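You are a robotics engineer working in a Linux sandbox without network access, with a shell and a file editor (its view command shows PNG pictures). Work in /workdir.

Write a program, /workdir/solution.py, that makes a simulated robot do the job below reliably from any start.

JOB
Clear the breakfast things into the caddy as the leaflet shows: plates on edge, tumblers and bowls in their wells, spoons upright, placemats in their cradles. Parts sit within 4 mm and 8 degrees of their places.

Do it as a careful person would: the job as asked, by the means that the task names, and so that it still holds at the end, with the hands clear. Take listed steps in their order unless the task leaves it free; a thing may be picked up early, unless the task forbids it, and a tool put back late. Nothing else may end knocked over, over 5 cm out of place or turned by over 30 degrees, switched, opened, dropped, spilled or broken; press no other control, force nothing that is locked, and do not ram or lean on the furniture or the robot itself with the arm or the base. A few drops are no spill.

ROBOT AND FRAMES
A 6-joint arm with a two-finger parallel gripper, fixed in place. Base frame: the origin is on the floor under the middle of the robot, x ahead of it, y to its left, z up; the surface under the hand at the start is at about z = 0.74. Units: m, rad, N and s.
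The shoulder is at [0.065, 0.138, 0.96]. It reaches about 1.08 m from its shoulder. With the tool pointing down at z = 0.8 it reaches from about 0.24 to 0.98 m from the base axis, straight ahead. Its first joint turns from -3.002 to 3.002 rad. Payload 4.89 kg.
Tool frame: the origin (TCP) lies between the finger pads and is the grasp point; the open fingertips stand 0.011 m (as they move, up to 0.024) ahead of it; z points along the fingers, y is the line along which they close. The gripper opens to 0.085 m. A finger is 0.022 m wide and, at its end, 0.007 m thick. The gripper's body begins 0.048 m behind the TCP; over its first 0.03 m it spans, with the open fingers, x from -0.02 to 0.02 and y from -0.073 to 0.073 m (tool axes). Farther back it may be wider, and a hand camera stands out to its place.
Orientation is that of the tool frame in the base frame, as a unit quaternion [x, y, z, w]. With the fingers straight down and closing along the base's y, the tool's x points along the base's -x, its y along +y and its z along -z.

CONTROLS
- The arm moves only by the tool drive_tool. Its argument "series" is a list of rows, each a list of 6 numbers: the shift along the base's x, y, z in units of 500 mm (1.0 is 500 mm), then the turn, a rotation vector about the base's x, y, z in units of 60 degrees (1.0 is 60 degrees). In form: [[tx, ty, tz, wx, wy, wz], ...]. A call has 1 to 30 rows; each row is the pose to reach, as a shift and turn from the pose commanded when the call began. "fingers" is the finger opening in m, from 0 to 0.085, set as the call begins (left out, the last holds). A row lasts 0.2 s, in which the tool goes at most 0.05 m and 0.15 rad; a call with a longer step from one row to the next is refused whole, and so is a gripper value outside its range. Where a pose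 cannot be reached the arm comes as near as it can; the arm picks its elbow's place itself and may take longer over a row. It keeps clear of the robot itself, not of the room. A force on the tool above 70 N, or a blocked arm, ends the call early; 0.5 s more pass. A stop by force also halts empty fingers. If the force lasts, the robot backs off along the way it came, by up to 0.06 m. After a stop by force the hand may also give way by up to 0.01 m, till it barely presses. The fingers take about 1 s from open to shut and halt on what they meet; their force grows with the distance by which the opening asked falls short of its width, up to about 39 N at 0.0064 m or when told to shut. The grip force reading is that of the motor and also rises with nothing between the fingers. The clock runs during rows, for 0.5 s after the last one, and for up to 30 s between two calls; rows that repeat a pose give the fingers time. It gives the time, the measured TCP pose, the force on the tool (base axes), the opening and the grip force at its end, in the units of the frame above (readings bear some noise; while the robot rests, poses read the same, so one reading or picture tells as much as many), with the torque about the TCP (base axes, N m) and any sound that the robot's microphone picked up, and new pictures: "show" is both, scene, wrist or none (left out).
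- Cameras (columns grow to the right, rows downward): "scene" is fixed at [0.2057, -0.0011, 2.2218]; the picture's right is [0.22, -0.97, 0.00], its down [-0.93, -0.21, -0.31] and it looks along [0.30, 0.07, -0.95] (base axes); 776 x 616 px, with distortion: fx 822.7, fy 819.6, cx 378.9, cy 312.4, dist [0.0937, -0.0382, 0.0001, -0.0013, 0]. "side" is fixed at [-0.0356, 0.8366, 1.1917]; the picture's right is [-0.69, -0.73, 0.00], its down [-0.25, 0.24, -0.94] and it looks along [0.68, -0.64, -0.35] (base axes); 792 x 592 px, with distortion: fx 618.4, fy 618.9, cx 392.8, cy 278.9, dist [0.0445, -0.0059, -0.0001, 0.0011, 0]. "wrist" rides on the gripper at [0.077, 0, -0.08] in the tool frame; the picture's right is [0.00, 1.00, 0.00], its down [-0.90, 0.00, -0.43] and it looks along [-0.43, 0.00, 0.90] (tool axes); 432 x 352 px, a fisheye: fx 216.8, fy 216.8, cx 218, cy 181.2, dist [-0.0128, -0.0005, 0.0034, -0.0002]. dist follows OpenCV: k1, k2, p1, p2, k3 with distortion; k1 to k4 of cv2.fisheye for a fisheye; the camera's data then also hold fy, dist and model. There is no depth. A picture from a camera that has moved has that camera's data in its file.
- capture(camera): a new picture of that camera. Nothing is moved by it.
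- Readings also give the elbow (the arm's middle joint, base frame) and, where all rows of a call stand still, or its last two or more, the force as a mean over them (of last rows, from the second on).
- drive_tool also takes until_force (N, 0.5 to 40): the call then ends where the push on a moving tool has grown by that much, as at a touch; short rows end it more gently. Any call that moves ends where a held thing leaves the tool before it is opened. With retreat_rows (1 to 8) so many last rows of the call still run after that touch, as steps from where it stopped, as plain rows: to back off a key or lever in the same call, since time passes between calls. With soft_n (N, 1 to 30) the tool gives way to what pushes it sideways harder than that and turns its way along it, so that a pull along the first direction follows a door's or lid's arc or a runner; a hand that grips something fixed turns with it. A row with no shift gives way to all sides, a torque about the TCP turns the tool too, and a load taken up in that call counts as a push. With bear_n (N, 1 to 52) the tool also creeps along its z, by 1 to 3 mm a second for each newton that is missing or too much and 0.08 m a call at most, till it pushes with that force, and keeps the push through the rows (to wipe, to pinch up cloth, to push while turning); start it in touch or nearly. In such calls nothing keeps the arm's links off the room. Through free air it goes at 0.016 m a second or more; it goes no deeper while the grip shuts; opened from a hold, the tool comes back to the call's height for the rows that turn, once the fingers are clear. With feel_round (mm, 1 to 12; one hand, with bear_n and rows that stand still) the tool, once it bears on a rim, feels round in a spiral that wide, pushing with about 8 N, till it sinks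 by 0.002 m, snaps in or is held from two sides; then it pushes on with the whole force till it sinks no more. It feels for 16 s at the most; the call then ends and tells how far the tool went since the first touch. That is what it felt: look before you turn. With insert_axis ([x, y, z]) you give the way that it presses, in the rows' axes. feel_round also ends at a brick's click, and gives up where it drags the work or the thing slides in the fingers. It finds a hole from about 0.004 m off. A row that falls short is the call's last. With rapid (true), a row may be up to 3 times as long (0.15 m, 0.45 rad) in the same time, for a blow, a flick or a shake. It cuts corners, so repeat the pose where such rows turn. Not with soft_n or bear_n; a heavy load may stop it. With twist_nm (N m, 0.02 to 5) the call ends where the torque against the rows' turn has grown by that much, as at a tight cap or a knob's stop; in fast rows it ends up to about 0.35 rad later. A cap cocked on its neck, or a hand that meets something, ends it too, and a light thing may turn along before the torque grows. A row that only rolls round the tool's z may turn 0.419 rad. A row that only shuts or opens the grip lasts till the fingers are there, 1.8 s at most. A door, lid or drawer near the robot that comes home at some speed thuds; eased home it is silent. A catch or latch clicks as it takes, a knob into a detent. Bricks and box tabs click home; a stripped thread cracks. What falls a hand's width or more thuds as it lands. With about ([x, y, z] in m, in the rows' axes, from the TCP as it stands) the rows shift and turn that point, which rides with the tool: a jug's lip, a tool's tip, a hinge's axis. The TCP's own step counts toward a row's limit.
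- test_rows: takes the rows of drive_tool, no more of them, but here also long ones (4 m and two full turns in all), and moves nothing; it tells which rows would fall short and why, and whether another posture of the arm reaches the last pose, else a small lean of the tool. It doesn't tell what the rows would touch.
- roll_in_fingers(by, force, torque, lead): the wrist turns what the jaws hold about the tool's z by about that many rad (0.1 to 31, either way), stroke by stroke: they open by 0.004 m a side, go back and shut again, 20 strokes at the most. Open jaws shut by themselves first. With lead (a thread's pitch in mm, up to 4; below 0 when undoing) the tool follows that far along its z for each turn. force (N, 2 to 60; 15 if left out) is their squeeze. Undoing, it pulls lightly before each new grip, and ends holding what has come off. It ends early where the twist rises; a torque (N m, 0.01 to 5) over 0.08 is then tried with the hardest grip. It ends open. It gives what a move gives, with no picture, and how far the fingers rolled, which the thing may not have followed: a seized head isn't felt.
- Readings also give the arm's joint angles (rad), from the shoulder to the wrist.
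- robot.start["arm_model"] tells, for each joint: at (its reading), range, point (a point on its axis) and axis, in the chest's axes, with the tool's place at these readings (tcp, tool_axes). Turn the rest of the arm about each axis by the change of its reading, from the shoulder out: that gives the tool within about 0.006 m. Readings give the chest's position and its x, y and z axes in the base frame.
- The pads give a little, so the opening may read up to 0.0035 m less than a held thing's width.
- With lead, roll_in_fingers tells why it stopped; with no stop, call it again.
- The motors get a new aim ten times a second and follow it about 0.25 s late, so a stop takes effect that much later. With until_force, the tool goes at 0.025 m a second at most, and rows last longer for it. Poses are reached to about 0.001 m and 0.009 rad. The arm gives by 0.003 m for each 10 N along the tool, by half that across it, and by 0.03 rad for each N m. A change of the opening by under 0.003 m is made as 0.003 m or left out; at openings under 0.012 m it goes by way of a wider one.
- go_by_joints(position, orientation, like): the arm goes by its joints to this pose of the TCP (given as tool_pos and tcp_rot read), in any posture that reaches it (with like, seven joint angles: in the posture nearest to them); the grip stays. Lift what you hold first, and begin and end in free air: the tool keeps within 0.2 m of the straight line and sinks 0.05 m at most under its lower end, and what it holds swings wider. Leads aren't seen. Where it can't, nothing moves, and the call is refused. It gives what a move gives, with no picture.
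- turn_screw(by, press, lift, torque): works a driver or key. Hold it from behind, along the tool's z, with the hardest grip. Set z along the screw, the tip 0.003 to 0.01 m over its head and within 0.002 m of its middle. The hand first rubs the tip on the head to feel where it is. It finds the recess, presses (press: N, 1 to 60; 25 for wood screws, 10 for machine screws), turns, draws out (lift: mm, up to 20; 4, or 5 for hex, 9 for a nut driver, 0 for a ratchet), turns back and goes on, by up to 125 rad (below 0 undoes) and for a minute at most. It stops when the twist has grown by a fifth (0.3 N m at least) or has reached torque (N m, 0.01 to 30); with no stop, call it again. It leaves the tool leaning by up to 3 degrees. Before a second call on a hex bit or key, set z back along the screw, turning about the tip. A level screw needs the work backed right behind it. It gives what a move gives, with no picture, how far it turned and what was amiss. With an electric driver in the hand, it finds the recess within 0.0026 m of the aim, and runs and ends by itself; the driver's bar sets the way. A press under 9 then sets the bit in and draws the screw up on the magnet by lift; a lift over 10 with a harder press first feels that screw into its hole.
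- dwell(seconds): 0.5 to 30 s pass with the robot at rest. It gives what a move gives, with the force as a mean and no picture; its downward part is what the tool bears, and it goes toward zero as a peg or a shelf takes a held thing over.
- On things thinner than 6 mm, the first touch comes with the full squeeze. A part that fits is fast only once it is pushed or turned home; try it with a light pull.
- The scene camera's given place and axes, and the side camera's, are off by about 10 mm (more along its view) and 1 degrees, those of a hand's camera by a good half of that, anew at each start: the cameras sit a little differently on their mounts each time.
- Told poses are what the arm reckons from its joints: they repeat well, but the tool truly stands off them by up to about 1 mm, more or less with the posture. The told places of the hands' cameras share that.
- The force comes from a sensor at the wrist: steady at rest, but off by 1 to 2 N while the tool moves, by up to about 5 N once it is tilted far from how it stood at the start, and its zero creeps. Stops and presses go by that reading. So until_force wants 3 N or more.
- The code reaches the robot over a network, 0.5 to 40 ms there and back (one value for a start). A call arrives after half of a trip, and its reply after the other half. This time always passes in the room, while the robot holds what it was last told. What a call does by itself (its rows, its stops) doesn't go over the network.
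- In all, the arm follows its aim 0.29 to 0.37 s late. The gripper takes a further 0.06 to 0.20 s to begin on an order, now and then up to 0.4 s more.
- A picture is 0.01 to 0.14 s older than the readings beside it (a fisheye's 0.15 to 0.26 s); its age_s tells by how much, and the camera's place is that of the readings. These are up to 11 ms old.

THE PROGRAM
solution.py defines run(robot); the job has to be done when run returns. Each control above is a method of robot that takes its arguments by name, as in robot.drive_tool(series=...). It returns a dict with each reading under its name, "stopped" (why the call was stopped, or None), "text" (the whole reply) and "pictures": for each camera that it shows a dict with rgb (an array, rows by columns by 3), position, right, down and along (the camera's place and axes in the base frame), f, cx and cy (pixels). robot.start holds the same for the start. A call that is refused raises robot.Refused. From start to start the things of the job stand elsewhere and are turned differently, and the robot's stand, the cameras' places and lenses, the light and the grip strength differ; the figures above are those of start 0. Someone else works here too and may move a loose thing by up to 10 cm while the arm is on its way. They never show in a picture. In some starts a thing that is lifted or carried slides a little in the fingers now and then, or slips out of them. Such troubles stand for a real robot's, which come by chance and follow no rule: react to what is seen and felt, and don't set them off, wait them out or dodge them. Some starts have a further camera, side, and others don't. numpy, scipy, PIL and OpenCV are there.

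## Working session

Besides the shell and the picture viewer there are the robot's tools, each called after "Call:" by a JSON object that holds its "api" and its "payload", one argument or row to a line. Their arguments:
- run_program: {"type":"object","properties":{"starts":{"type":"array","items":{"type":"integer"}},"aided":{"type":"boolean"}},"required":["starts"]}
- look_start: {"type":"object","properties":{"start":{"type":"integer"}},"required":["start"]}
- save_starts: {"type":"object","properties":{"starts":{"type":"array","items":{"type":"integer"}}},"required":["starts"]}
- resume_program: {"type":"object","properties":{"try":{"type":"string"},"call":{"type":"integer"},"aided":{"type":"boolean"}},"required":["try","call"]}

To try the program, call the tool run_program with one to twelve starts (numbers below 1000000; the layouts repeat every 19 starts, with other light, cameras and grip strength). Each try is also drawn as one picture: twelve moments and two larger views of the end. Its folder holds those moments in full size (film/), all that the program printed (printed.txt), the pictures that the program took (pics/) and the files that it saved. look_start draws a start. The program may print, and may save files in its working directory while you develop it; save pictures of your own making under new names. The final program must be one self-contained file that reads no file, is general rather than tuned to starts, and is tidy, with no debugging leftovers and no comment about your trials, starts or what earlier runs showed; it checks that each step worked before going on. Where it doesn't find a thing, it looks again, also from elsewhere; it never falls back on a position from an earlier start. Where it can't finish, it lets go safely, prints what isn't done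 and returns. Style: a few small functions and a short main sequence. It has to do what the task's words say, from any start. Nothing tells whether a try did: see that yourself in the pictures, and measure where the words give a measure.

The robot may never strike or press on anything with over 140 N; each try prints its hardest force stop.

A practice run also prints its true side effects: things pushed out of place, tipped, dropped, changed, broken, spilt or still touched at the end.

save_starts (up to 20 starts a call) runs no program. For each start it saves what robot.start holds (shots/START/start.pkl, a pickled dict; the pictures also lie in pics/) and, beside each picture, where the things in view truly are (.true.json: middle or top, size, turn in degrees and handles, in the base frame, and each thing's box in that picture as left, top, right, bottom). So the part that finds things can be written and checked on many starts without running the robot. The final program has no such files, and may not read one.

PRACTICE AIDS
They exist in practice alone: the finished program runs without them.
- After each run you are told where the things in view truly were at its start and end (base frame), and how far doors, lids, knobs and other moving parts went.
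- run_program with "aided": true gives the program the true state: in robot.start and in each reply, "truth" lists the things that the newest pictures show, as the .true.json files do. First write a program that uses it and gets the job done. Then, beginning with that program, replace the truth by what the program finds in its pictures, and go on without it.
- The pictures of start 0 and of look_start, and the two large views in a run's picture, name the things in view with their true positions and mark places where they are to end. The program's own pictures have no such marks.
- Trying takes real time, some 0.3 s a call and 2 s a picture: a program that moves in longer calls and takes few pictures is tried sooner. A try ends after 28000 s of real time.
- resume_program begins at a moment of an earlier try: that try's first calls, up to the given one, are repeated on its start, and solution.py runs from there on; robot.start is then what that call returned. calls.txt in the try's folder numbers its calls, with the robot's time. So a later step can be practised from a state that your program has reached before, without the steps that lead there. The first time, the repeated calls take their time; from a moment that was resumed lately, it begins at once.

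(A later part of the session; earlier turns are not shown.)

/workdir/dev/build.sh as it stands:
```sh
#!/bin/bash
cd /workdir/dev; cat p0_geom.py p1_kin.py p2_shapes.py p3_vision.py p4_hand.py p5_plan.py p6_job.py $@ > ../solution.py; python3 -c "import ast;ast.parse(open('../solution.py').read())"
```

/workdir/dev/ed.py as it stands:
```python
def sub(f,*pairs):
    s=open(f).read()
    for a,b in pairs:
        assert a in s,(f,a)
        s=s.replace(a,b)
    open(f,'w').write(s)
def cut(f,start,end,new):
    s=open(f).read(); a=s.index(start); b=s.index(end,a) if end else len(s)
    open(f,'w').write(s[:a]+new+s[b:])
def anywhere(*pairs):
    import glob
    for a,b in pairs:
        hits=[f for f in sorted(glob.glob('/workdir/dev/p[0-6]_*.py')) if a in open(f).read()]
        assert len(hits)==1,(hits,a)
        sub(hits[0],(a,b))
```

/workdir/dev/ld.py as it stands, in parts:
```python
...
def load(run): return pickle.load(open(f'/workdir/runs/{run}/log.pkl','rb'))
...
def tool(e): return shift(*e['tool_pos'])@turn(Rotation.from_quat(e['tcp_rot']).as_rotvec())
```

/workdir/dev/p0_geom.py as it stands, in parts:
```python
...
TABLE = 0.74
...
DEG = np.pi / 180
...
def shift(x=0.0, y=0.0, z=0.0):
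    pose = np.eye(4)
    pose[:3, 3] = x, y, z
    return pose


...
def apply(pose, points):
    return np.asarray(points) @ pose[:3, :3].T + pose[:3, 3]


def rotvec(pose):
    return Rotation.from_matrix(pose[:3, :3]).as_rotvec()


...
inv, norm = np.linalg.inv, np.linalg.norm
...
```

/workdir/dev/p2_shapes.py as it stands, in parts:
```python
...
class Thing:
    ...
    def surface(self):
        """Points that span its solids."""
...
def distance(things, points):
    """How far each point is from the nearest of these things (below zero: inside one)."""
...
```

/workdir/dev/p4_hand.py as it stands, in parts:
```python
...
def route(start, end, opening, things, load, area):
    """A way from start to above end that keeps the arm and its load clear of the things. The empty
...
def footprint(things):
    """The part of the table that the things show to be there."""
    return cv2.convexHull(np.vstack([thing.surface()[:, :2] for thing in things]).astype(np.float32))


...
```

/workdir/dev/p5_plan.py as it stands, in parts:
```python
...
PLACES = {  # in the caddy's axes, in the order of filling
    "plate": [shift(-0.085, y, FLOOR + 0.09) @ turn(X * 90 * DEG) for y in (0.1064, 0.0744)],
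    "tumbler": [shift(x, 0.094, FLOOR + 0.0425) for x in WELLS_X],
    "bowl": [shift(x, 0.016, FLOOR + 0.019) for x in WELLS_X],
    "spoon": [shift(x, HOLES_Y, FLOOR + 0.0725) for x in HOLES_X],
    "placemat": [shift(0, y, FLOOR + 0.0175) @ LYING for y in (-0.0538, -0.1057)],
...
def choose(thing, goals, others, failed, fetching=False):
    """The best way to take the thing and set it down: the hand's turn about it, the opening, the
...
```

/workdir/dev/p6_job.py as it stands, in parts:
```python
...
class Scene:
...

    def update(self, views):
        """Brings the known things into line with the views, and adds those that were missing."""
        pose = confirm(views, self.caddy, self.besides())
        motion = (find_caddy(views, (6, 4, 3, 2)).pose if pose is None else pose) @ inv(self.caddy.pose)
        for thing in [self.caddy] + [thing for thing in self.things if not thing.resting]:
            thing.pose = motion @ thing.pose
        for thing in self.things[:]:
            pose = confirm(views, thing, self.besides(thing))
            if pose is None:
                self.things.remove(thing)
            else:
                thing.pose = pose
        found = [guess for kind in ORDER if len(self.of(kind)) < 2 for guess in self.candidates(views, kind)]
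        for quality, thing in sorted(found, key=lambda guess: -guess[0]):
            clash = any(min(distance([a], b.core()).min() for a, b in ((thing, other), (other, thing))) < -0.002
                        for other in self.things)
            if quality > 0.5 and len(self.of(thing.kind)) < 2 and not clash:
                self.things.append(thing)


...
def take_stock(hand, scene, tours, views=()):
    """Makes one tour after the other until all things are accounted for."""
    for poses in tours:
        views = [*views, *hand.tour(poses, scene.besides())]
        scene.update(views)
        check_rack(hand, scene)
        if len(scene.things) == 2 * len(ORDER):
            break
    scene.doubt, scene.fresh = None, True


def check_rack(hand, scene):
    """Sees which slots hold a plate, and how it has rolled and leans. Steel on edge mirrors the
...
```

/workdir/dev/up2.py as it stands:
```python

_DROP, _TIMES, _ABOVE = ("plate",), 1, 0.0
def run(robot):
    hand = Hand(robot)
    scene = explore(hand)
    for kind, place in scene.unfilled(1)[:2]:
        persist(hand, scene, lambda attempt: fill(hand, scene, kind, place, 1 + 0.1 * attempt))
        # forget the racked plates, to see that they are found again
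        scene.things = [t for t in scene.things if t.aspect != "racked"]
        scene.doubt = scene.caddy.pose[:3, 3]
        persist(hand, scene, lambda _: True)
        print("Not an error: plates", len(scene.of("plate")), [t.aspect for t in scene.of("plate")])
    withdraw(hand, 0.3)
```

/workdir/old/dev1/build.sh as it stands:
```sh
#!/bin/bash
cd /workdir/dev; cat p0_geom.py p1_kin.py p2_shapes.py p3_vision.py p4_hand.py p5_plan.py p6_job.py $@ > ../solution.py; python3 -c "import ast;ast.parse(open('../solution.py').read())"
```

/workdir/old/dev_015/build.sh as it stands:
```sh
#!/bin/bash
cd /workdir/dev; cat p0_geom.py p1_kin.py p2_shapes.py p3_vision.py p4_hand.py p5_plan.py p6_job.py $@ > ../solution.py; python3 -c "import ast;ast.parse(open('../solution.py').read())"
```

```bash
cd /workdir; for s in 244 229 248; do echo $s; grep "==\|gauged\|DROP\|cand plate\|Look" runs/039_start$s/trace.txt | cut -c1-190; done
```

```text
244
  cand plate 0.90(0.85 s3.2 [0.519 0.423 0.75 ] t0) 0.85(0.80 s2.3 [ 0.514 -0.179  0.75 ] t0) 0.21(0.20 s1.2 [0.417 0.814 0.75 ] t0)
  gauged []
  gauged []
== plate from [0.519 0.423 0.75 ] to [0.714 0.204 0.842] opening 0.016  t=39 cpu=13
  gauged [array([-1.3,  0.7, -0. ])]
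  cand plate 0.89(0.84 s1.8 [ 0.513 -0.179  0.75 ] t0) 0.52(0.40 s2.8 [0.717 0.205 0.842] t86) 0.38(0.43 s1.6 [0.708 0.206 0.834] t98) 0.26(0.25 s1.2 [1.147 0.378 0.75 ] t0) 0.22(0.10 s2.8 [
  gauged [array([-1.2,  0.3, -0. ])]
  gauged [array([-1.6,  0.3, -0. ])]
== plate from [ 0.513 -0.179  0.75 ] to [0.682 0.205 0.842] opening 0.016  t=136 cpu=27
  DROP plate at 18 [-0.004 -0.052  0.092]
Looking again: test drop
  cand plate 0.88(0.93 s4.0 [0.558 0.137 0.788] t19) 0.56(0.44 s2.1 [0.717 0.205 0.842] t86) 0.40(0.45 s4.0 [0.558 0.137 0.772] t7) 0.18(0.06 s3.0 [0.684 0.207 0.842] t86) 0.11(0.16 s1.8 [0.
  gauged [array([-1.3,  0.5, -0. ])]
  gauged [array([-1.3,  0.6, -0. ])]
== plate from [0.558 0.137 0.788] to [0.682 0.205 0.842] opening 0.016  t=199 cpu=33
  gauged [array([ 0.8,  1.1, -0.1]), array([-1.1,  0.5, -0. ])]
  cand plate 0.56(0.44 s2.8 [0.685 0.204 0.842] t86) 0.51(0.39 s2.8 [0.717 0.206 0.842] t86) 0.42(0.47 s1.6 [0.73  0.208 0.828] t82) 0.29(0.34 s1.6 [0.67  0.205 0.84 ] t99) 0.27(0.26 s1.3 [1
  gauged [array([ 1.4,  1.1, -0.1]), array([-1. ,  0.5, -0. ])]
229
  cand plate 0.78(0.73 s2.8 [ 0.574 -0.285  0.75 ] t0) 0.77(0.72 s3.3 [0.561 0.325 0.75 ] t0)
  gauged []
  gauged []
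== plate from [0.561 0.325 0.75 ] to [0.746 0.114 0.842] opening 0.016  t=40 cpu=12
  DROP plate at 12 [-0.201  0.007  0.114]
Looking again: test drop
  cand plate 0.68(0.73 s4.0 [0.624 0.29  0.769] t14) 0.40(0.35 s3.5 [0.626 0.294 0.75 ] t0) 0.21(0.09 s3.2 [0.719 0.11  0.842] t86) 0.18(0.13 s3.7 [0.677 0.299 0.75 ] t0) 0.18(0.06 s3.1 [0.7
  gauged []
  gauged []
== plate from [0.624 0.29  0.769] to [0.746 0.113 0.842] opening 0.016  t=111 cpu=18
  gauged [array([-0.8,  0.6, -0. ])]
  cand plate 0.75(0.70 s2.4 [ 0.575 -0.284  0.75 ] t0) 0.53(0.41 s2.8 [0.749 0.114 0.842] t86) 0.32(0.37 s1.6 [0.761 0.115 0.83 ] t82) 0.20(0.08 s3.0 [0.72  0.114 0.842] t86) 0.15(0.20 s3.0 
  gauged [array([-0.6,  0.4, -0. ])]
  gauged [array([-0.3,  0.4, -0. ])]
== plate from [ 0.575 -0.284  0.75 ] to [0.714 0.113 0.842] opening 0.016  t=193 cpu=25
  gauged [array([ 1.1,  0.6, -0. ]), array([-0.6,  0.3, -0. ])]
  cand plate 0.52(0.40 s3.2 [0.718 0.112 0.842] t86) 0.50(0.38 s2.8 [0.749 0.114 0.842] t86) 0.40(0.45 s1.5 [0.762 0.118 0.828] t82) 0.10(0.15 s1.6 [0.772 0.185 0.823] t77) 0.09(0.14 s2.6 [ 
  gauged [array([ 1.1,  0.3, -0. ]), array([-0.6,  0.1, -0. ])]
248
  cand plate 0.97(0.92 s2.8 [ 0.574 -0.285  0.75 ] t0) 0.92(0.87 s3.1 [0.56  0.325 0.75 ] t0) 0.08(0.13 s4.2 [ 0.659 -0.042  0.761] t4)
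  gauged []
  gauged []
== plate from [0.56  0.325 0.75 ] to [0.746 0.114 0.842] opening 0.016  t=40 cpu=12
  DROP plate at 20 [-0.129  0.068  0.16 ]
Looking again: test drop
  cand plate 0.86(0.91 s4.0 [0.711 0.159 0.837] t0) 0.26(0.31 s2.8 [ 0.862 -0.017  0.831] t88) 0.20(0.25 s3.2 [ 0.831 -0.017  0.835] t61) 0.19(0.07 s3.4 [0.715 0.113 0.842] t86) 0.18(0.06 s3
  gauged []
  gauged []
== plate from [0.711 0.159 0.837] to [0.746 0.113 0.842] opening 0.016  t=115 cpu=18
  gauged [array([ 1. ,  0.7, -0. ])]
  cand plate 0.91(0.86 s2.2 [ 0.575 -0.284  0.75 ] t0) 0.61(0.49 s2.8 [0.751 0.112 0.842] t86) 0.37(0.42 s1.6 [0.759 0.114 0.833] t81) 0.25(0.13 s2.9 [0.72  0.113 0.842] t86) 0.19(0.14 s2.8 
  gauged [array([ 0.9,  0. , -0. ])]
  gauged [array([ 1.1,  0.2, -0. ])]
== plate from [ 0.574 -0.284  0.75 ] to [0.714 0.113 0.842] opening 0.016  t=197 cpu=25
  gauged [array([ 1.4, -0. ,  0. ]), array([ 0.8,  0.5, -0. ])]
  cand plate 0.67(0.55 s2.9 [0.717 0.112 0.842] t86) 0.63(0.51 s2.8 [0.749 0.112 0.842] t86) 0.48(0.53 s1.6 [0.762 0.117 0.829] t82) 0.28(0.23 s2.3 [ 0.722 -0.303  0.75 ] t0) 0.17(0.22 s2.6 
  gauged [array([ 1.3, -0.1,  0. ]), array([ 0.9,  0.8, -0. ])]
```

```bash
cd /workdir/dev; python3 - <<'EOF'
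from ed import *
sub('p6_job.py',('''    def update(self, views):
        """Brings the known things into line with the views, and adds those that were missing."""''','''    def revise(self, views):
        """Brings the known things into line with the views, and forgets those that are gone."""'''),
('''                thing.pose = pose
        found = [''','''                thing.pose = pose

    def complete(self, views):
        """Adds the missing things that the views show."""
        found = ['''),
('''        scene.update(views)
        check_rack(hand, scene)
''','''        scene.revise(views)
        check_rack(hand, scene)
        scene.complete(views)
'''))
EOF
sed -n '/^class Scene/,/^# ---.*the job/p' p6_job.py; ./build.sh up2.py harness.py
```

```text
class Scene:
    def __init__(self, caddy, leaflet):
        self.caddy, self.leaflet, self.things = caddy, leaflet, []
        self.busy = caddy   # what the hand last worked on
        self.doubt = None   # a point round which things have to be looked for anew
        self.fresh = False  # whether nothing was moved since the last stocktaking
        self.failed = []    # tool poses of grasps that came to nothing

    def besides(self, thing=None):
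        return [self.caddy, self.leaflet] + [other for other in self.things if other is not thing]

    def of(self, kind):
        return [thing for thing in self.things if thing.kind == kind]

    def seat(self, kind, place):
        """The pose in which a thing comes to rest in the place."""
        return self.caddy.pose @ place @ (PLATE_LEAN if kind == "plate" else shift())

    def misfit(self, thing, place):
        """How far the thing is from sitting in the place; up to 1 is well within what is allowed."""
        seat = self.seat(thing.kind, place)
        apart = (thing.pose - seat)[:3, 3] @ self.caddy.pose[:3, :3]
        parallel = thing.pose[:3, 2] @ seat[:3, 2]
        tilt = np.arccos(np.clip(abs(parallel) if thing.kind == "placemat" else parallel, -1, 1))
        return max(np.abs([*apart, tilt]) / SLACK[thing.kind])

    def unfilled(self, allowed):
        return [(kind, place) for kind in ORDER for place in PLACES[kind]
                if not any(self.misfit(thing, place) < allowed for thing in self.of(kind))]

    def check(self, view, things, screens):
        """Makes sure that those of the things that the view shows are still where they were."""
        for thing in [] if self.fresh else things:
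            if thing.resting and confirm([view], thing, [other for other in screens if other is not thing]) is None:
                raise Setback(f"the {thing.kind} has been moved")

    def candidates(self, views, kind):
        """Where a missing thing may be, each with how convincing that is."""
        guesses = [(0.12, self.seat(kind, place) @ turn(Z * (kind == "spoon")), FLAT)
                   for place in PLACES[kind] if self.doubt is not None]
        for aspect in (kind, f"toppled {kind}") if kind in CUPS and self.doubt is not None else (kind,):
            bonus = 0.05 if aspect == kind else 0.1
            for score, pose in search_table(views, aspect)[:7]:
                if distance([self.caddy], Thing(kind, pose).surface()).min() < -0.004:
                    guesses.append((bonus - 0.1, shift(z=FLOOR) @ pose, ASKEW))
                elif score > 0.25 and distance([self.leaflet], pose[None, :3, 3])[0] > 0:
                    guesses.append((bonus, pose, FLAT))
            if self.doubt is not None:
                guesses += [(bonus - 0.1, pose, ASKEW) for _, pose in search_askew(views, aspect, self.doubt)]
        for bonus, pose, leeway in guesses:
            near = sorted(views, key=lambda view: norm((view.camera - pose)[:3, 3]))[:5]
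            seen = refit(near, Thing(kind, pose), leeway, self.besides(), (4, 3, 2))
            lowest = seen.surface()[:, 2].min() - TABLE
            if lowest > -0.015 and min(lowest, distance(self.besides(), seen.surface()).min()) < 0.004:
                yield seen.share * min(seen.sight / 1.5, 1) + bonus, seen

    def revise(self, views):
        """Brings the known things into line with the views, and forgets those that are gone."""
        pose = confirm(views, self.caddy, self.besides())
        motion = (find_caddy(views, (6, 4, 3, 2)).pose if pose is None else pose) @ inv(self.caddy.pose)
        for thing in [self.caddy] + [thing for thing in self.things if not thing.resting]:
            thing.pose = motion @ thing.pose
        for thing in self.things[:]:
            pose = confirm(views, thing, self.besides(thing))
            if pose is None:
                self.things.remove(thing)
            else:
                thing.pose = pose

    def complete(self, views):
        """Adds the missing things that the views show."""
        found = [guess for kind in ORDER if len(self.of(kind)) < 2 for guess in self.candidates(views, kind)]
        for quality, thing in sorted(found, key=lambda guess: -guess[0]):
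            clash = any(min(distance([a], b.core()).min() for a, b in ((thing, other), (other, thing))) < -0.002
                        for other in self.things)
            if quality > 0.5 and len(self.of(thing.kind)) < 2 and not clash:
                self.things.append(thing)


def find_caddy(views, reaches):
    caddy = Thing("caddy", search_table(views, "caddy")[0][1])
    return fit(views, caddy, FLAT, [caddy], reaches=reaches)


def explore(hand):
    """Finds the caddy and the leaflet, fits the camera's mount on the caddy, then finds the things."""
    views = []
    for poses in SURVEYS:
        views += hand.tour(poses, [])
        caddy, leaflet = find_caddy(views, (4, 3)), Thing("leaflet", search_table(views, "leaflet")[0][1])
        views += hand.tour(around(caddy.pose[:3, 3], 0.27), [leaflet])
        for seen, reaches in ((views[:len(poses)], (4, 3)), (views, (8, 6, 4)), (views, (3, 2, 1.5))):
            caddy = fit(seen, caddy, FLAT + MOUNT, [caddy], reaches=reaches)
        if caddy.share > 0.3:
            scene = Scene(caddy, fit(views, leaflet, FLAT, [caddy]))
            take_stock(hand, scene, [[], SURVEYS[1]], views)
            hand.area = footprint(scene.besides())
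            return scene
    raise Setback("the caddy was not found")


def take_stock(hand, scene, tours, views=()):
    """Makes one tour after the other until all things are accounted for."""
    for poses in tours:
        views = [*views, *hand.tour(poses, scene.besides())]
        scene.revise(views)
        check_rack(hand, scene)
        scene.complete(views)
        if len(scene.things) == 2 * len(ORDER):
            break
    scene.doubt, scene.fresh = None, True


def check_rack(hand, scene):
    """Sees which slots hold a plate, and how it has rolled and leans. Steel on edge mirrors the
    wood, so that it shows well only from close by, in front and above."""
    lying = [plate for plate in scene.of("plate") if plate.resting]
    poses = [scene.caddy.pose @ shift(-0.085, y, 0.237) @ turn(Z * 90 * DEG) @ DOWN for y in (0.05, 0.02)]
    views = hand.tour(poses if len(lying) < 2 else [], scene.besides())
    for place in PLACES["plate"][::-1] if views else []:
        seat = scene.seat("plate", place)
        known = next((plate for plate in scene.of("plate") if norm((plate.pose - seat)[:3, 3]) < 0.02), None)
        starts = [Thing("plate", seat @ shift(roll)) for roll in (0, -0.006, 0.006, -0.012, 0.012)]
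        seen = max((fit(views, start, IN_SLOT, scene.besides(known), start.pose) for start in starts),
                   key=lambda seen: seen.share)
        if seen.share > 0.25 and (known or len(scene.of("plate")) < 2):
            scene.things = scene.besides(known)[2:] + [seen]
        elif known and known.aspect == "racked":
            scene.things.remove(known)
            raise Setback("a plate is not in its slot")


# ---------------------------------------------------------------- the job
```

Call:
{"api": "run_program", "payload": {
  "starts": [250,253,258],
  "aided": true
}}

```text
start 250: the program ran to its end; ended at 332 s after 157 calls; force stops 0; side effects: none; picture: runs/040_start250/film.png
truly, at the start (base frame, m): clearing caddy middle [0.723, 0.024, 0.784], turned -91.0 degrees; breakfast plate middle [0.657, 0.325, 0.75], turned -83.0 degrees; steel curry bowl middle [0.825, 0.315, 0.759], turned -34.0 degrees; steel tumbler middle [0.916, 0.191, 0.782], turned -162.0 degrees; breakfast spoon middle [1.023, 0.259, 0.746], turned 105.0 degrees; rolled placemat middle [0.805, 0.513, 0.757], turned -6.0 degrees; breakfast plate middle [0.675, -0.285, 0.75], turned -20.0 degrees; steel curry bowl middle [0.839, -0.214, 0.759], turned -86.0 degrees; steel tumbler middle [0.841, -0.371, 0.782], turned -104.0 degrees; breakfast spoon middle [0.933, -0.259, 0.746], turned -110.0 degrees; rolled placemat middle [0.755, -0.482, 0.757], turned 14.0 degrees
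truly, at the end (base frame, m): clearing caddy middle [0.723, 0.024, 0.784], turned -91.0 degrees; breakfast plate middle [0.834, 0.11, 0.841], turned -118.0 degrees; steel curry bowl middle [0.862, 0.328, 0.759], turned -45.0 degrees; steel tumbler middle [0.916, 0.191, 0.782], turned -162.0 degrees; breakfast spoon middle [1.023, 0.259, 0.746], turned 105.0 degrees; rolled placemat middle [0.805, 0.513, 0.757], turned -6.0 degrees; breakfast plate middle [0.802, 0.107, 0.841], turned 86.0 degrees; steel curry bowl middle [0.839, -0.214, 0.759], turned -86.0 degrees; steel tumbler middle [0.841, -0.371, 0.782], turned -104.0 degrees; breakfast spoon middle [0.933, -0.259, 0.746], turned -110.0 degrees; rolled placemat middle [0.755, -0.482, 0.757], turned 14.0 degrees
{'Looking again: test drop': 1, "Not an error: plates 2 ['plate', 'racked']": 1, "Not an error: plates 2 ['racked', 'racked']": 1}

start 253: the program ran to its end; ended at 329 s after 155 calls; force stops 0; side effects: none; picture: runs/040_start253/film.png
truly, at the start (base frame, m): clearing caddy middle [0.7, -0.016, 0.784], turned -89.0 degrees; breakfast plate middle [0.597, 0.28, 0.75], turned -2.0 degrees; steel curry bowl middle [0.749, 0.226, 0.759], turned -102.0 degrees; steel tumbler middle [1.008, 0.216, 0.782], turned -84.0 degrees; breakfast spoon middle [0.884, 0.285, 0.746], turned 82.0 degrees; rolled placemat middle [0.715, 0.446, 0.757], turned 3.0 degrees; breakfast plate middle [0.625, -0.335, 0.75], turned -20.0 degrees; steel curry bowl middle [0.899, -0.052, 0.759], turned 80.0 degrees; steel tumbler middle [0.793, -0.363, 0.782], turned -100.0 degrees; breakfast spoon middle [0.869, -0.308, 0.746], turned -95.0 degrees; rolled placemat middle [0.662, -0.514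, 0.757], turned -4.0 degrees
truly, at the end (base frame, m): clearing caddy middle [0.7, -0.016, 0.784], turned -89.0 degrees; breakfast plate middle [0.809, 0.07, 0.841], turned -82.0 degrees; steel curry bowl middle [0.764, 0.221, 0.759], turned -100.0 degrees; steel tumbler middle [1.008, 0.216, 0.782], turned -84.0 degrees; breakfast spoon middle [0.884, 0.285, 0.746], turned 82.0 degrees; rolled placemat middle [0.715, 0.446, 0.757], turned 3.0 degrees; breakfast plate middle [0.777, 0.069, 0.841], turned -86.0 degrees; steel curry bowl middle [0.899, -0.052, 0.759], turned 80.0 degrees; steel tumbler middle [0.793, -0.363, 0.782], turned -100.0 degrees; breakfast spoon middle [0.869, -0.308, 0.746], turned -95.0 degrees; rolled placemat middle [0.662, -0.514, 0.757], turned -4.0 degrees
{'Looking again: test drop': 1, "Not an error: plates 2 ['plate', 'racked']": 1, "Not an error: plates 2 ['racked', 'racked']": 1}

start 258: the program ran to its end; ended at 644 s after 288 calls; force stops 0; side effects: cl plate1 on the floor; picture: runs/040_start258/film.png
truly, at the start (base frame, m): clearing caddy middle [0.492, 0.082, 0.784], turned 88.0 degrees; breakfast plate middle [0.447, 0.383, 0.75], turned -91.0 degrees; steel curry bowl middle [0.864, 0.373, 0.759], turned -126.0 degrees; steel tumbler middle [0.601, 0.369, 0.782], turned -94.0 degrees; breakfast spoon middle [0.757, 0.298, 0.746], turned 95.0 degrees; rolled placemat middle [0.551, 0.54, 0.757], turned -6.0 degrees; breakfast plate middle [0.466, -0.216, 0.75], turned -6.0 degrees; steel curry bowl middle [0.634, -0.164, 0.759], turned -97.0 degrees; steel tumbler middle [0.636, -0.302, 0.782], turned -87.0 degrees; breakfast spoon middle [0.715, -0.217, 0.746], turned -88.0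 degrees; rolled placemat middle [0.496, -0.421, 0.757], turned 19.0 degrees
truly, at the end (base frame, m): clearing caddy middle [0.492, 0.082, 0.784], turned 88.0 degrees; breakfast plate middle [0.38, 0.0, 0.841], turned -88.0 degrees; steel curry bowl middle [0.864, 0.373, 0.759], turned -126.0 degrees; steel tumbler middle [0.601, 0.369, 0.782], turned -94.0 degrees; breakfast spoon middle [0.757, 0.298, 0.746], turned 95.0 degrees; rolled placemat middle [0.551, 0.54, 0.757], turned -6.0 degrees; breakfast plate middle [0.364, -0.001, 0.01], turned -18.0 degrees; steel curry bowl middle [0.634, -0.164, 0.759], turned -97.0 degrees; steel tumbler middle [0.636, -0.302, 0.782], turned -87.0 degrees; breakfast spoon middle [0.715, -0.217, 0.746], turned -88.0 degrees; rolled placemat middle [0.496, -0.421, 0.757], turned 19.0 degrees
{'Looking again: stopped in row 29: the held thing left the tool; the commanded pose is now': 1, 'Looking again: test drop': 1, "Not an error: plates 1 ['racked']": 2}
```

```bash
cd /workdir; grep "==\|gauged\|DROP\|cand plate\|Look\|call.*stopped\|check_grip plate" runs/040_start258/trace.txt | cut -c1-190 | head -30
```

```text
  gauged []
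  cand plate 0.89(0.84 s3.0 [0.447 0.381 0.75 ] t0) 0.74(0.69 s2.7 [ 0.465 -0.216  0.75 ] t0) 0.09(0.14 s4.3 [0.529 0.027 0.759] t5)
  gauged []
  gauged []
== plate from [ 0.465 -0.217  0.75 ] to [ 0.383 -0.001  0.842] opening 0.016  t=83 cpu=18
  fit check_grip plate n1 share 1.00 sight 0.64 moved [-0.2 -0.  -2.5] 0.9deg err [-0.4  0.   1.3]
    [call 48] heard: thud, thud | stopped in row 29: the held thing left the tool; the commanded pose is F=[0.1, -3.8, 2.3] w=0.0
Looking again: stopped in row 29: the held thing left the tool; the commanded pose is now the measured one
  gauged []
  cand plate 0.81(0.93 s1.2 [0.447 0.379 0.75 ] t0) 0.23(0.11 s2.8 [ 0.411 -0.003  0.842] t86) 0.23(0.11 s2.8 [0.378 0.    0.842] t86) 0.16(0.11 s2.4 [ 0.517 -0.274  0.75 ] t0) 0.09(0.14 s2.
  gauged []
  cand plate 0.89(0.84 s3.0 [0.447 0.382 0.75 ] t0) 0.23(0.18 s2.4 [0.822 0.364 0.75 ] t0) 0.23(0.11 s4.0 [0.378 0.    0.842] t86) 0.21(0.09 s4.1 [ 0.411 -0.003  0.842] t86) 0.20(0.15 s2.4 [
  gauged []
  cand plate 0.78(0.73 s3.2 [0.447 0.382 0.75 ] t0) 0.23(0.11 s3.8 [0.378 0.    0.842] t86) 0.21(0.09 s4.1 [ 0.411 -0.002  0.842] t86) 0.05(0.10 s2.8 [0.322 0.018 0.843] t44) 0.02(0.07 s3.3 
  gauged []
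== plate from [0.447 0.381 0.75 ] to [ 0.383 -0.001  0.842] opening 0.016  t=219 cpu=37
  fit check_grip plate n1 share 0.99 sight 0.64 moved [-1.3 -1.3 -4.1] 0.8deg err [0.2 0.5 0.9]
  DROP plate at 19 [0.011 0.093 0.163]
Looking again: test drop
  gauged []
  cand plate 0.66(0.71 s3.7 [0.401 0.184 0.784] t0) 0.65(0.70 s3.7 [0.401 0.184 0.784] t0) 0.21(0.09 s3.1 [ 0.414 -0.002  0.842] t86) 0.16(0.04 s3.3 [ 0.38  -0.003  0.842] t86) 0.06(0.11 s2.
  gauged []
  cand plate 0.64(0.69 s4.7 [0.401 0.184 0.784] t0) 0.52(0.57 s4.6 [0.401 0.184 0.784] t0) 0.20(0.08 s4.1 [ 0.413 -0.001  0.842] t86) 0.20(0.08 s4.3 [ 0.377 -0.     0.842] t86) 0.09(0.14 s3.
  gauged []
  cand plate 0.65(0.70 s4.5 [0.401 0.184 0.784] t0) 0.65(0.70 s4.5 [0.401 0.184 0.784] t0) 0.22(0.10 s3.4 [ 0.413 -0.003  0.842] t86) 0.16(0.04 s3.4 [ 0.38  -0.002  0.842] t86) 0.10(0.15 s4.
  gauged []
== plate from [0.401 0.184 0.784] to [ 0.383 -0.001  0.842] opening 0.016  t=372 cpu=57
  fit check_grip plate n1 share 0.91 sight 0.64 moved [-0.5 -0.3 -1.4] 0.3deg err [-1.2  2.   1.9]
  fit check_grip plate n1 share 0.55 sight 0.64 moved [1.4 0.  0.1] 0.8deg err [1.8 0.1 1.4]
  gauged [array([-0.9, -0.9,  0. ])]
```

View /workdir/runs/040_start258/film.png

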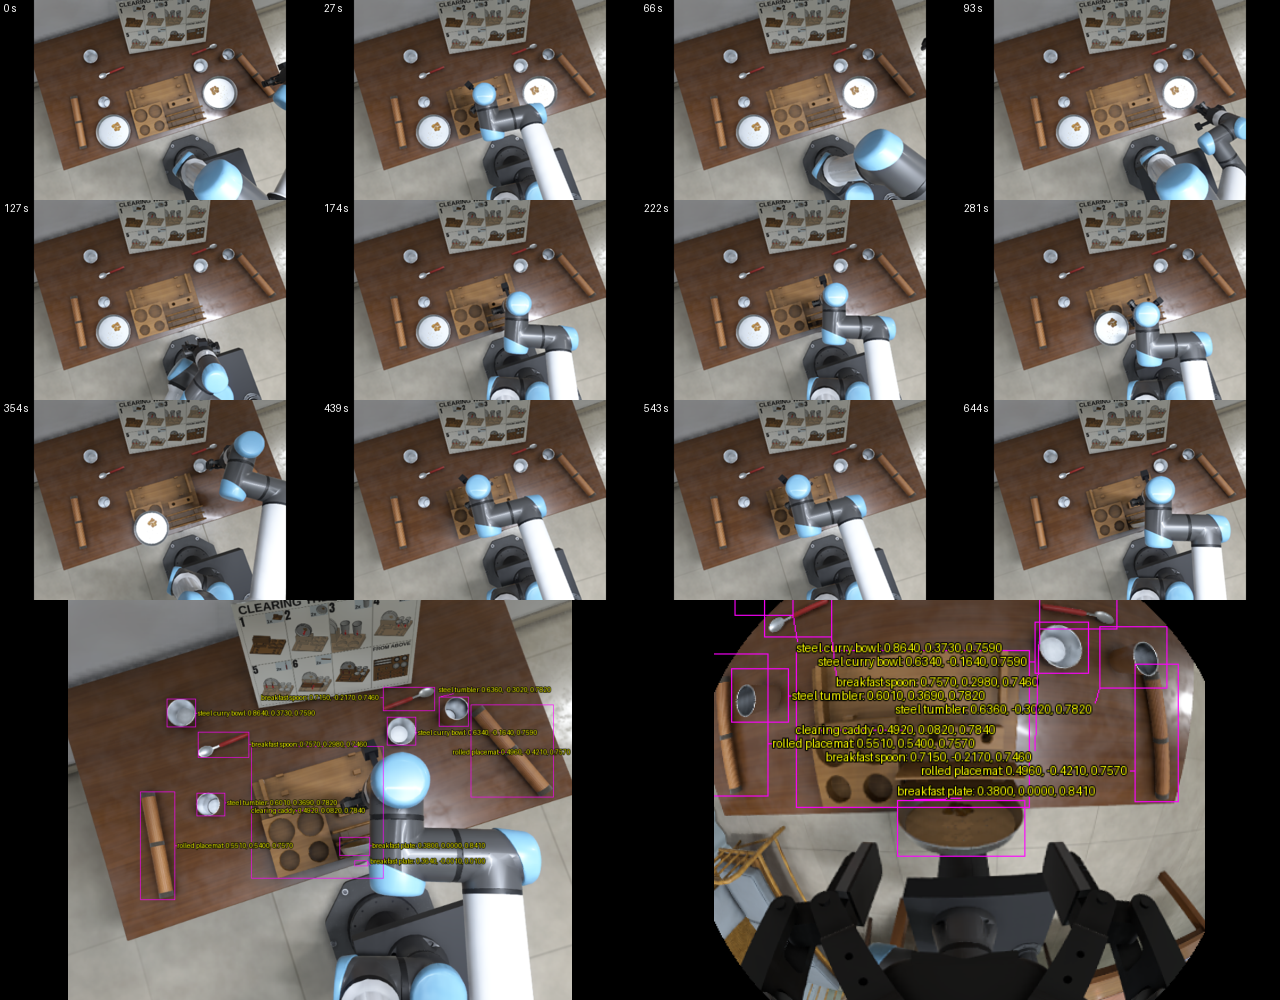

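```bash
cd /workdir; sed -n '40,52p' runs/040_start258/calls.txt; cat > dev/r258.py <<'EOF'
exec(open('/workdir/dev/ld.py').read())
import sys
log=load('040_start258')
i=[i for i,e in enumerate(log) if e['by']=='check_grip'][0]; e=log[i]
K=[Thing(k,p) for k,p in e['known']]; area=footprint([Thing(k,p) for k,p in log[i-1]['known']]); print(area[:,0].round(2).tolist())
print(i,e['n'],[ (x['n'],x['by'],x['tool_pos']) for x in log[i-1:i+3]])
T=tool(e); goal=K[0].pose@PLACES['plate'][0]
pl=[Thing(k,p) for k,p in log[i-1]['known'] if k=='plate' and p[1,3]<0][0]
O=[Thing(k,p) for k,p in log[i-1]['known'] if not(k=='plate' and p[1,3]<0)]
spin,op,grip,goal=choose(pl,[goal],O,[])
load_=Thing('plate',inv(grip)); end=shift(z=.09)@goal@grip
path=route(T,end,.003,K,load_,area)
pp=[T]+path
L=np.r_[0,np.cumsum([max(norm((b-a)[:3,3]),0.3*norm(rotvec(b@inv(a)))) for a,b in zip(pp,pp[1:])])]
for p,l in zip(path,L[1:]):
    q=p@load_.pose; print('row %.1f'%(l/.02),'plate',(q[:3,3]).round(3).tolist(),'tilt %.0f'%(np.arccos(q[2,2])/DEG),'low %.3f'%(apply(p,load_.surface())[:,2].min()-TABLE),'inside %.3f'%cv2.pointPolygonTest(area,tuple(q[:2,3]),True),'gap %.3f'%distance(K,apply(p,load_.surface())).min(),'tcp',p[:3,3].round(3).tolist())
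EOF
python3 dev/r258.py; ls runs/040_start258/film
```

```text
40 93.3 s drive_tool
41 94.8 s drive_tool
42 94.8 s capture
43 95.9 s drive_tool
44 100.4 s drive_tool
45 102.2 s drive_tool
46 103.6 s drive_tool
47 103.6 s capture
48 110.9 s drive_tool
49 112.3 s drive_tool
50 114.2 s drive_tool
51 118.2 s drive_tool
52 120.6 s drive_tool
[[1.0199999809265137, 0.14000000059604645], [0.8899999856948853, 0.38999998569488525], [0.8799999952316284, 0.4099999964237213], [0.6899999976158142, 0.5400000214576721], [0.6100000143051147, 0.550000011920929], [0.4099999964237213, 0.5699999928474426], [0.36000001430511475, 0.4000000059604645], [0.36000001430511475, 0.3700000047683716], [0.3499999940395355, -0.09000000357627869], [0.36000001430511475, -0.44999998807907104], [0.36000001430511475, -0.4699999988079071], [0.3700000047683716, -0.47999998927116394], [0.3700000047683716, -0.47999998927116394], [0.38999998569488525, -0.47999998927116394], [0.5799999833106995, -0.4099999964237213], [0.6299999952316284, -0.38999998569488525], [0.9399999976158142, -0.2800000011920929], [0.949999988079071, -0.27000001072883606], [0.949999988079071, -0.25], [1.0099999904632568, 0.12999999523162842]]
19 47 [(42, 'grasp', [0.3539, -0.258, 0.8342]), (47, 'check_grip', [0.3776, -0.2482, 0.781]), (53, 'tour', [0.4199, 0.0116, 0.9993]), (55, 'tour', [0.3771, 0.0354, 0.9993])]
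row 2.3 plate [0.465, -0.216, 0.806] tilt 0 low 0.056 inside 0.109 gap 0.034 tcp [0.378, -0.248, 0.826]
row 3.7 plate [0.461, -0.207, 0.826] tilt 4 low 0.070 inside 0.106 gap 0.025 tcp [0.375, -0.237, 0.852]
row 5.1 plate [0.458, -0.198, 0.846] tilt 8 low 0.085 inside 0.103 gap 0.018 tcp [0.373, -0.226, 0.878]
row 6.1 plate [0.454, -0.189, 0.851] tilt 11 low 0.084 inside 0.099 gap 0.014 tcp [0.371, -0.215, 0.889]
row 7.1 plate [0.451, -0.18, 0.851] tilt 15 low 0.078 inside 0.096 gap 0.012 tcp [0.37, -0.203, 0.894]
row 8.1 plate [0.448, -0.171, 0.851] tilt 19 low 0.073 inside 0.093 gap 0.012 tcp [0.369, -0.192, 0.9]
row 9.1 plate [0.444, -0.162, 0.861] tilt 23 low 0.078 inside 0.089 gap 0.015 tcp [0.368, -0.181, 0.915]
row 10.2 plate [0.441, -0.153, 0.861] tilt 26 low 0.073 inside 0.086 gap 0.012 tcp [0.368, -0.169, 0.92]
row 11.2 plate [0.437, -0.144, 0.866] tilt 30 low 0.073 inside 0.082 gap 0.015 tcp [0.368, -0.158, 0.93]
row 12.2 plate [0.434, -0.135, 0.866] tilt 34 low 0.068 inside 0.079 gap 0.014 tcp [0.369, -0.147, 0.934]
row 13.2 plate [0.431, -0.126, 0.866] tilt 38 low 0.064 inside 0.076 gap 0.013 tcp [0.37, -0.136, 0.938]
row 14.3 plate [0.427, -0.117, 0.881] tilt 41 low 0.075 inside 0.072 gap 0.015 tcp [0.371, -0.125, 0.957]
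row 15.3 plate [0.424, -0.108, 0.886] tilt 45 low 0.076 inside 0.069 gap 0.015 tcp [0.373, -0.114, 0.966]
row 16.3 plate [0.421, -0.099, 0.896] tilt 49 low 0.082 inside 0.066 gap 0.018 tcp [0.374, -0.104, 0.979]
row 17.3 plate [0.417, -0.09, 0.901] tilt 53 low 0.084 inside 0.062 gap 0.014 tcp [0.376, -0.093, 0.987]
row 18.4 plate [0.414, -0.081, 0.916] tilt 56 low 0.096 inside 0.059 gap 0.019 tcp [0.379, -0.083, 1.004]
row 19.4 plate [0.41, -0.072, 0.921] tilt 60 low 0.099 inside 0.055 gap 0.016 tcp [0.381, -0.073, 1.011]
row 20.4 plate [0.407, -0.063, 0.926] tilt 64 low 0.102 inside 0.052 gap 0.014 tcp [0.384, -0.063, 1.018]
row 21.4 plate [0.404, -0.054, 0.926] tilt 68 low 0.100 inside 0.049 gap 0.012 tcp [0.386, -0.054, 1.019]
row 22.4 plate [0.4, -0.045, 0.926] tilt 71 low 0.098 inside 0.045 gap 0.010 tcp [0.389, -0.044, 1.02]
row 23.4 plate [0.397, -0.036, 0.931] tilt 75 low 0.102 inside 0.042 gap 0.014 tcp [0.392, -0.035, 1.026]
row 24.5 plate [0.393, -0.028, 0.931] tilt 79 low 0.102 inside 0.038 gap 0.014 tcp [0.395, -0.026, 1.026]
row 25.5 plate [0.39, -0.019, 0.931] tilt 83 low 0.101 inside 0.035 gap 0.013 tcp [0.398, -0.018, 1.026]
row 26.5 plate [0.387, -0.01, 0.932] tilt 86 low 0.102 inside 0.031 gap 0.014 tcp [0.4, -0.009, 1.026]
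row 27.5 plate [0.383, -0.001, 0.932] tilt 90 low 0.103 inside 0.028 gap 0.015 tcp [0.403, -0.001, 1.025]
00_0s.png
01_27s.png
02_66s.png
03_93s.png
04_127s.png
05_174s.png
06_222s.png
07_281s.png
08_354s.png
09_439s.png
10_543s.png
11_644s.png
```

```bash
cd /workdir/dev; ./build.sh; cd ..; wc -l solution.py; awk 'length>120' solution.py | wc -l; grep -n "truth\|open(\|pickle" solution.py; cp solution.py old/solution_041.py; mkdir -p old/src041; cp dev/p[0-6]_*.py old/src041/; python3 - <<'EOF'
import ast,re
s=open('solution.py').read(); t=ast.parse(s)
names=[n.name for n in ast.walk(t) if isinstance(n,(ast.FunctionDef,ast.ClassDef))]+[x.id for n in t.body if isinstance(n,ast.Assign) for tg in n.targets for x in ast.walk(tg) if isinstance(x,ast.Name)]+[a.name for n in t.body if isinstance(n,ast.ImportFrom) for a in n.names]
print('unused:',[n for n in names if len(re.findall(r'\b'+n+r'\b',s))<2])
EOF
```

```text
1134 solution.py
0
unused: []
```

Call:
{"api": "run_program", "payload": {
  "starts": [134,135,136,137,138,139]
}}

```text
start 134: the program ran to its end; ended at 808 s after 358 calls; force stops 0; side effects: none; picture: runs/041_start134/film.png
truly, at the start (base frame, m): clearing caddy middle [0.641, 0.028, 0.784], turned -90.0 degrees; breakfast plate middle [0.561, 0.326, 0.75], turned -89.0 degrees; steel curry bowl middle [0.725, 0.28, 0.759], turned -84.0 degrees; steel tumbler middle [0.572, 0.569, 0.782], turned -26.0 degrees; breakfast spoon middle [0.945, 0.208, 0.746], turned 71.0 degrees; rolled placemat middle [0.615, 0.47, 0.757], turned 0.0 degrees; breakfast plate middle [0.575, -0.285, 0.75], turned -20.0 degrees; steel curry bowl middle [0.735, -0.235, 0.759], turned -90.0 degrees; steel tumbler middle [0.749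, -0.356, 0.782], turned -95.0 degrees; breakfast spoon middle [0.815, -0.296, 0.746], turned -94.0 degrees; rolled placemat middle [0.739, -0.453, 0.757], turned -7.0 degrees
truly, at the end (base frame, m): clearing caddy middle [0.641, 0.028, 0.784], turned -90.0 degrees; breakfast plate middle [0.75, 0.114, 0.841], turned -91.0 degrees; steel curry bowl middle [0.657, -0.032, 0.771], turned -44.0 degrees; steel tumbler middle [0.735, -0.029, 0.794], turned -26.0 degrees; breakfast spoon middle [0.646, 0.152, 0.824], turned 12.0 degrees; rolled placemat middle [0.534, 0.027, 0.769], turned -90.0 degrees; breakfast plate middle [0.717, 0.113, 0.841], turned 87.0 degrees; steel curry bowl middle [0.657, -0.11, 0.771], turned -94.0 degrees; steel tumbler middle [0.736, -0.108, 0.794], turned -95.0 degrees; breakfast spoon middle [0.649, 0.072, 0.825], turned 36.0 degrees; rolled placemat middle [0.589, 0.028, 0.769], turned 90.0 degrees
Looking again: stopped in row 8: the held thing left the tool; the commanded pose is now the measured one
Looking again: stopped in row 5: the held thing left the tool; the commanded pose is now the measured one

start 135: the program ran to its end; ended at 716 s after 314 calls; force stops 0; side effects: none; picture: runs/041_start135/film.png
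truly, at the start (base frame, m): clearing caddy middle [0.635, 0.035, 0.784], turned -89.0 degrees; breakfast plate middle [0.572, 0.329, 0.75], turned -90.0 degrees; steel curry bowl middle [0.914, 0.113, 0.759], turned 147.0 degrees; steel tumbler middle [0.877, 0.294, 0.782], turned -168.0 degrees; breakfast spoon middle [0.753, 0.343, 0.746], turned 112.0 degrees; rolled placemat middle [0.73, 0.512, 0.757], turned 6.0 degrees; breakfast plate middle [0.575, -0.285, 0.75], turned -20.0 degrees; steel curry bowl middle [0.735, -0.235, 0.759], turned -90.0 degrees; steel tumbler middle [0.744, -0.356, 0.782], turned -87.0 degrees; breakfast spoon middle [0.821, -0.201, 0.746], turned -75.0 degrees; rolled placemat middle [0.653, -0.433, 0.757], turned 0.0 degrees
truly, at the end (base frame, m): clearing caddy middle [0.635, 0.035, 0.784], turned -89.0 degrees; breakfast plate middle [0.743, 0.122, 0.841], turned -90.0 degrees; steel curry bowl middle [0.653, -0.022, 0.771], turned 151.0 degrees; steel tumbler middle [0.731, -0.021, 0.794], turned -161.0 degrees; breakfast spoon middle [0.639, 0.159, 0.824], turned 11.0 degrees; rolled placemat middle [0.53, 0.033, 0.769], turned 91.0 degrees; breakfast plate middle [0.71, 0.121, 0.841], turned -89.0 degrees; steel curry bowl middle [0.655, -0.1, 0.771], turned -92.0 degrees; steel tumbler middle [0.733, -0.099, 0.794], turned -85.0 degrees; breakfast spoon middle [0.643, 0.08, 0.824], turned 8.0 degrees; rolled placemat middle [0.582, 0.035, 0.769], turned 91.0 degrees
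Looking again: stopped in row 30: the held thing left the tool; the commanded pose is now the measured one

start 136: the program ran to its end; ended at 791 s after 367 calls; force stops 0; side effects: none; picture: runs/041_start136/film.png
truly, at the start (base frame, m): clearing caddy middle [0.723, 0.024, 0.784], turned -91.0 degrees; breakfast plate middle [0.657, 0.325, 0.75], turned -83.0 degrees; steel curry bowl middle [0.825, 0.315, 0.759], turned -34.0 degrees; steel tumbler middle [0.916, 0.191, 0.782], turned -162.0 degrees; breakfast spoon middle [1.023, 0.259, 0.746], turned 105.0 degrees; rolled placemat middle [0.805, 0.513, 0.757], turned -6.0 degrees; breakfast plate middle [0.675, -0.285, 0.75], turned -20.0 degrees; steel curry bowl middle [0.839, -0.214, 0.759], turned -86.0 degrees; steel tumbler middle [0.841, -0.371, 0.782], turned -104.0 degrees; breakfast spoon middle [0.933, -0.259, 0.746], turned -110.0 degrees; rolled placemat middle [0.755, -0.482, 0.757], turned 14.0 degrees
truly, at the end (base frame, m): clearing caddy middle [0.724, 0.024, 0.784], turned -91.0 degrees; breakfast plate middle [0.834, 0.106, 0.841], turned -92.0 degrees; steel curry bowl middle [0.738, -0.034, 0.771], turned -37.0 degrees; steel tumbler middle [0.817, -0.036, 0.794], turned 153.0 degrees; breakfast spoon middle [0.732, 0.148, 0.824], turned 8.0 degrees; rolled placemat middle [0.617, 0.025, 0.769], turned -91.0 degrees; breakfast plate middle [0.803, 0.107, 0.841], turned 85.0 degrees; steel curry bowl middle [0.737, -0.112, 0.771], turned -105.0 degrees; steel tumbler middle [0.815, -0.114, 0.794], turned -109.0 degrees; breakfast spoon middle [0.732, 0.068, 0.824], turned 3.0 degrees; rolled placemat middle [0.671, 0.025, 0.769], turned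 89.0 degrees
Looking again: the tumbler is not where it was

start 137: the program ran to its end; ended at 930 s after 441 calls; force stops 0; side effects: none; picture: runs/041_start137/film.png
truly, at the start (base frame, m): clearing caddy middle [0.71, 0.182, 0.784], turned -90.0 degrees; breakfast plate middle [0.636, 0.469, 0.75], turned -89.0 degrees; steel curry bowl middle [0.95, 0.258, 0.759], turned 8.0 degrees; steel tumbler middle [0.607, 0.711, 0.782], turned 129.0 degrees; breakfast spoon middle [0.955, 0.448, 0.746], turned 71.0 degrees; rolled placemat middle [0.648, 0.622, 0.757], turned 1.0 degrees; breakfast plate middle [0.625, -0.135, 0.75], turned -20.0 degrees; steel curry bowl middle [0.795, -0.088, 0.759], turned -88.0 degrees; steel tumbler middle [0.784, -0.199, 0.782], turned -95.0 degrees; breakfast spoon middle [0.881, -0.133, 0.746], turned -92.0 degrees; rolled placemat middle [0.708, -0.312, 0.757], turned 4.0 degrees
truly, at the end (base frame, m): clearing caddy middle [0.711, 0.182, 0.784], turned -90.0 degrees; breakfast plate middle [0.82, 0.266, 0.841], turned 88.0 degrees; steel curry bowl middle [0.726, 0.124, 0.771], turned -22.0 degrees; steel tumbler middle [0.805, 0.123, 0.794], turned 129.0 degrees; breakfast spoon middle [0.716, 0.306, 0.824], turned 9.0 degrees; rolled placemat middle [0.604, 0.18, 0.769], turned 90.0 degrees; breakfast plate middle [0.788, 0.267, 0.841], turned 86.0 degrees; steel curry bowl middle [0.727, 0.045, 0.771], turned -88.0 degrees; steel tumbler middle [0.804, 0.046, 0.794], turned -88.0 degrees; breakfast spoon middle [0.719, 0.226, 0.824], turned 5.0 degrees; rolled placemat middle [0.657, 0.181, 0.769], turned 91.0 degrees
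Looking again: the bowl has been moved
Looking again: the bowl has been moved
Looking again: the bowl has been moved

start 138: the program ran to its end; ended at 820 s after 364 calls; force stops 0; side effects: none; picture: runs/041_start138/film.png
truly, at the start (base frame, m): clearing caddy middle [0.608, 0.12, 0.784], turned -90.0 degrees; breakfast plate middle [0.491, 0.422, 0.75], turned -7.0 degrees; steel curry bowl middle [0.852, 0.259, 0.759], turned 87.0 degrees; steel tumbler middle [0.692, 0.423, 0.782], turned -82.0 degrees; breakfast spoon middle [0.788, 0.44, 0.746], turned 119.0 degrees; rolled placemat middle [0.548, 0.598, 0.757], turned 3.0 degrees; breakfast plate middle [0.525, -0.185, 0.75], turned -20.0 degrees; steel curry bowl middle [0.692, -0.142, 0.759], turned -94.0 degrees; steel tumbler middle [0.692, -0.24, 0.782], turned -69.0 degrees; breakfast spoon middle [0.774, -0.204, 0.746], turned -95.0 degrees; rolled placemat middle [0.575, -0.349, 0.757], turned -1.0 degrees
truly, at the end (base frame, m): clearing caddy middle [0.608, 0.12, 0.784], turned -90.0 degrees; breakfast plate middle [0.717, 0.205, 0.841], turned 89.0 degrees; steel curry bowl middle [0.623, 0.062, 0.771], turned 54.0 degrees; steel tumbler middle [0.702, 0.062, 0.794], turned -85.0 degrees; breakfast spoon middle [0.615, 0.244, 0.824], turned 8.0 degrees; rolled placemat middle [0.501, 0.122, 0.769], turned 90.0 degrees; breakfast plate middle [0.685, 0.204, 0.841], turned -94.0 degrees; steel curry bowl middle [0.624, -0.017, 0.771], turned -89.0 degrees; steel tumbler middle [0.701, -0.016, 0.794], turned -67.0 degrees; breakfast spoon middle [0.617, 0.164, 0.824], turned 6.0 degrees; rolled placemat middle [0.555, 0.121, 0.769], turned 90.0 degrees
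Looking again: the bowl has been moved
Looking again: stopped in row 10: the held thing left the tool; the commanded pose is now the measured one

start 139: the program ran to its end; ended at 846 s after 393 calls; force stops 0; side effects: none; picture: runs/041_start139/film.png
truly, at the start (base frame, m): clearing caddy middle [0.7, -0.016, 0.784], turned -89.0 degrees; breakfast plate middle [0.597, 0.28, 0.75], turned -2.0 degrees; steel curry bowl middle [0.749, 0.226, 0.759], turned -102.0 degrees; steel tumbler middle [1.008, 0.216, 0.782], turned -84.0 degrees; breakfast spoon middle [0.884, 0.285, 0.746], turned 82.0 degrees; rolled placemat middle [0.715, 0.446, 0.757], turned 3.0 degrees; breakfast plate middle [0.625, -0.335, 0.75], turned -20.0 degrees; steel curry bowl middle [0.899, -0.052, 0.759], turned 80.0 degrees; steel tumbler middle [0.793, -0.363, 0.782], turned -100.0 degrees; breakfast spoon middle [0.869, -0.308, 0.746], turned -95.0 degrees; rolled placemat middle [0.662, -0.514, 0.757], turned -4.0 degrees
truly, at the end (base frame, m): clearing caddy middle [0.7, -0.016, 0.784], turned -89.0 degrees; breakfast plate middle [0.809, 0.072, 0.841], turned -71.0 degrees; steel curry bowl middle [0.717, -0.153, 0.771], turned -101.0 degrees; steel tumbler middle [0.794, -0.074, 0.794], turned -24.0 degrees; breakfast spoon middle [0.705, 0.108, 0.824], turned 9.0 degrees; rolled placemat middle [0.593, -0.017, 0.769], turned 91.0 degrees; breakfast plate middle [0.777, 0.07, 0.841], turned -87.0 degrees; steel curry bowl middle [0.716, -0.074, 0.771], turned 128.0 degrees; steel tumbler middle [0.796, -0.152, 0.794], turned -99.0 degrees; breakfast spoon middle [0.707, 0.029, 0.824], turned 6.0 degrees; rolled placemat middle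 [0.645, -0.016, 0.77], turned 91.0 degrees
```

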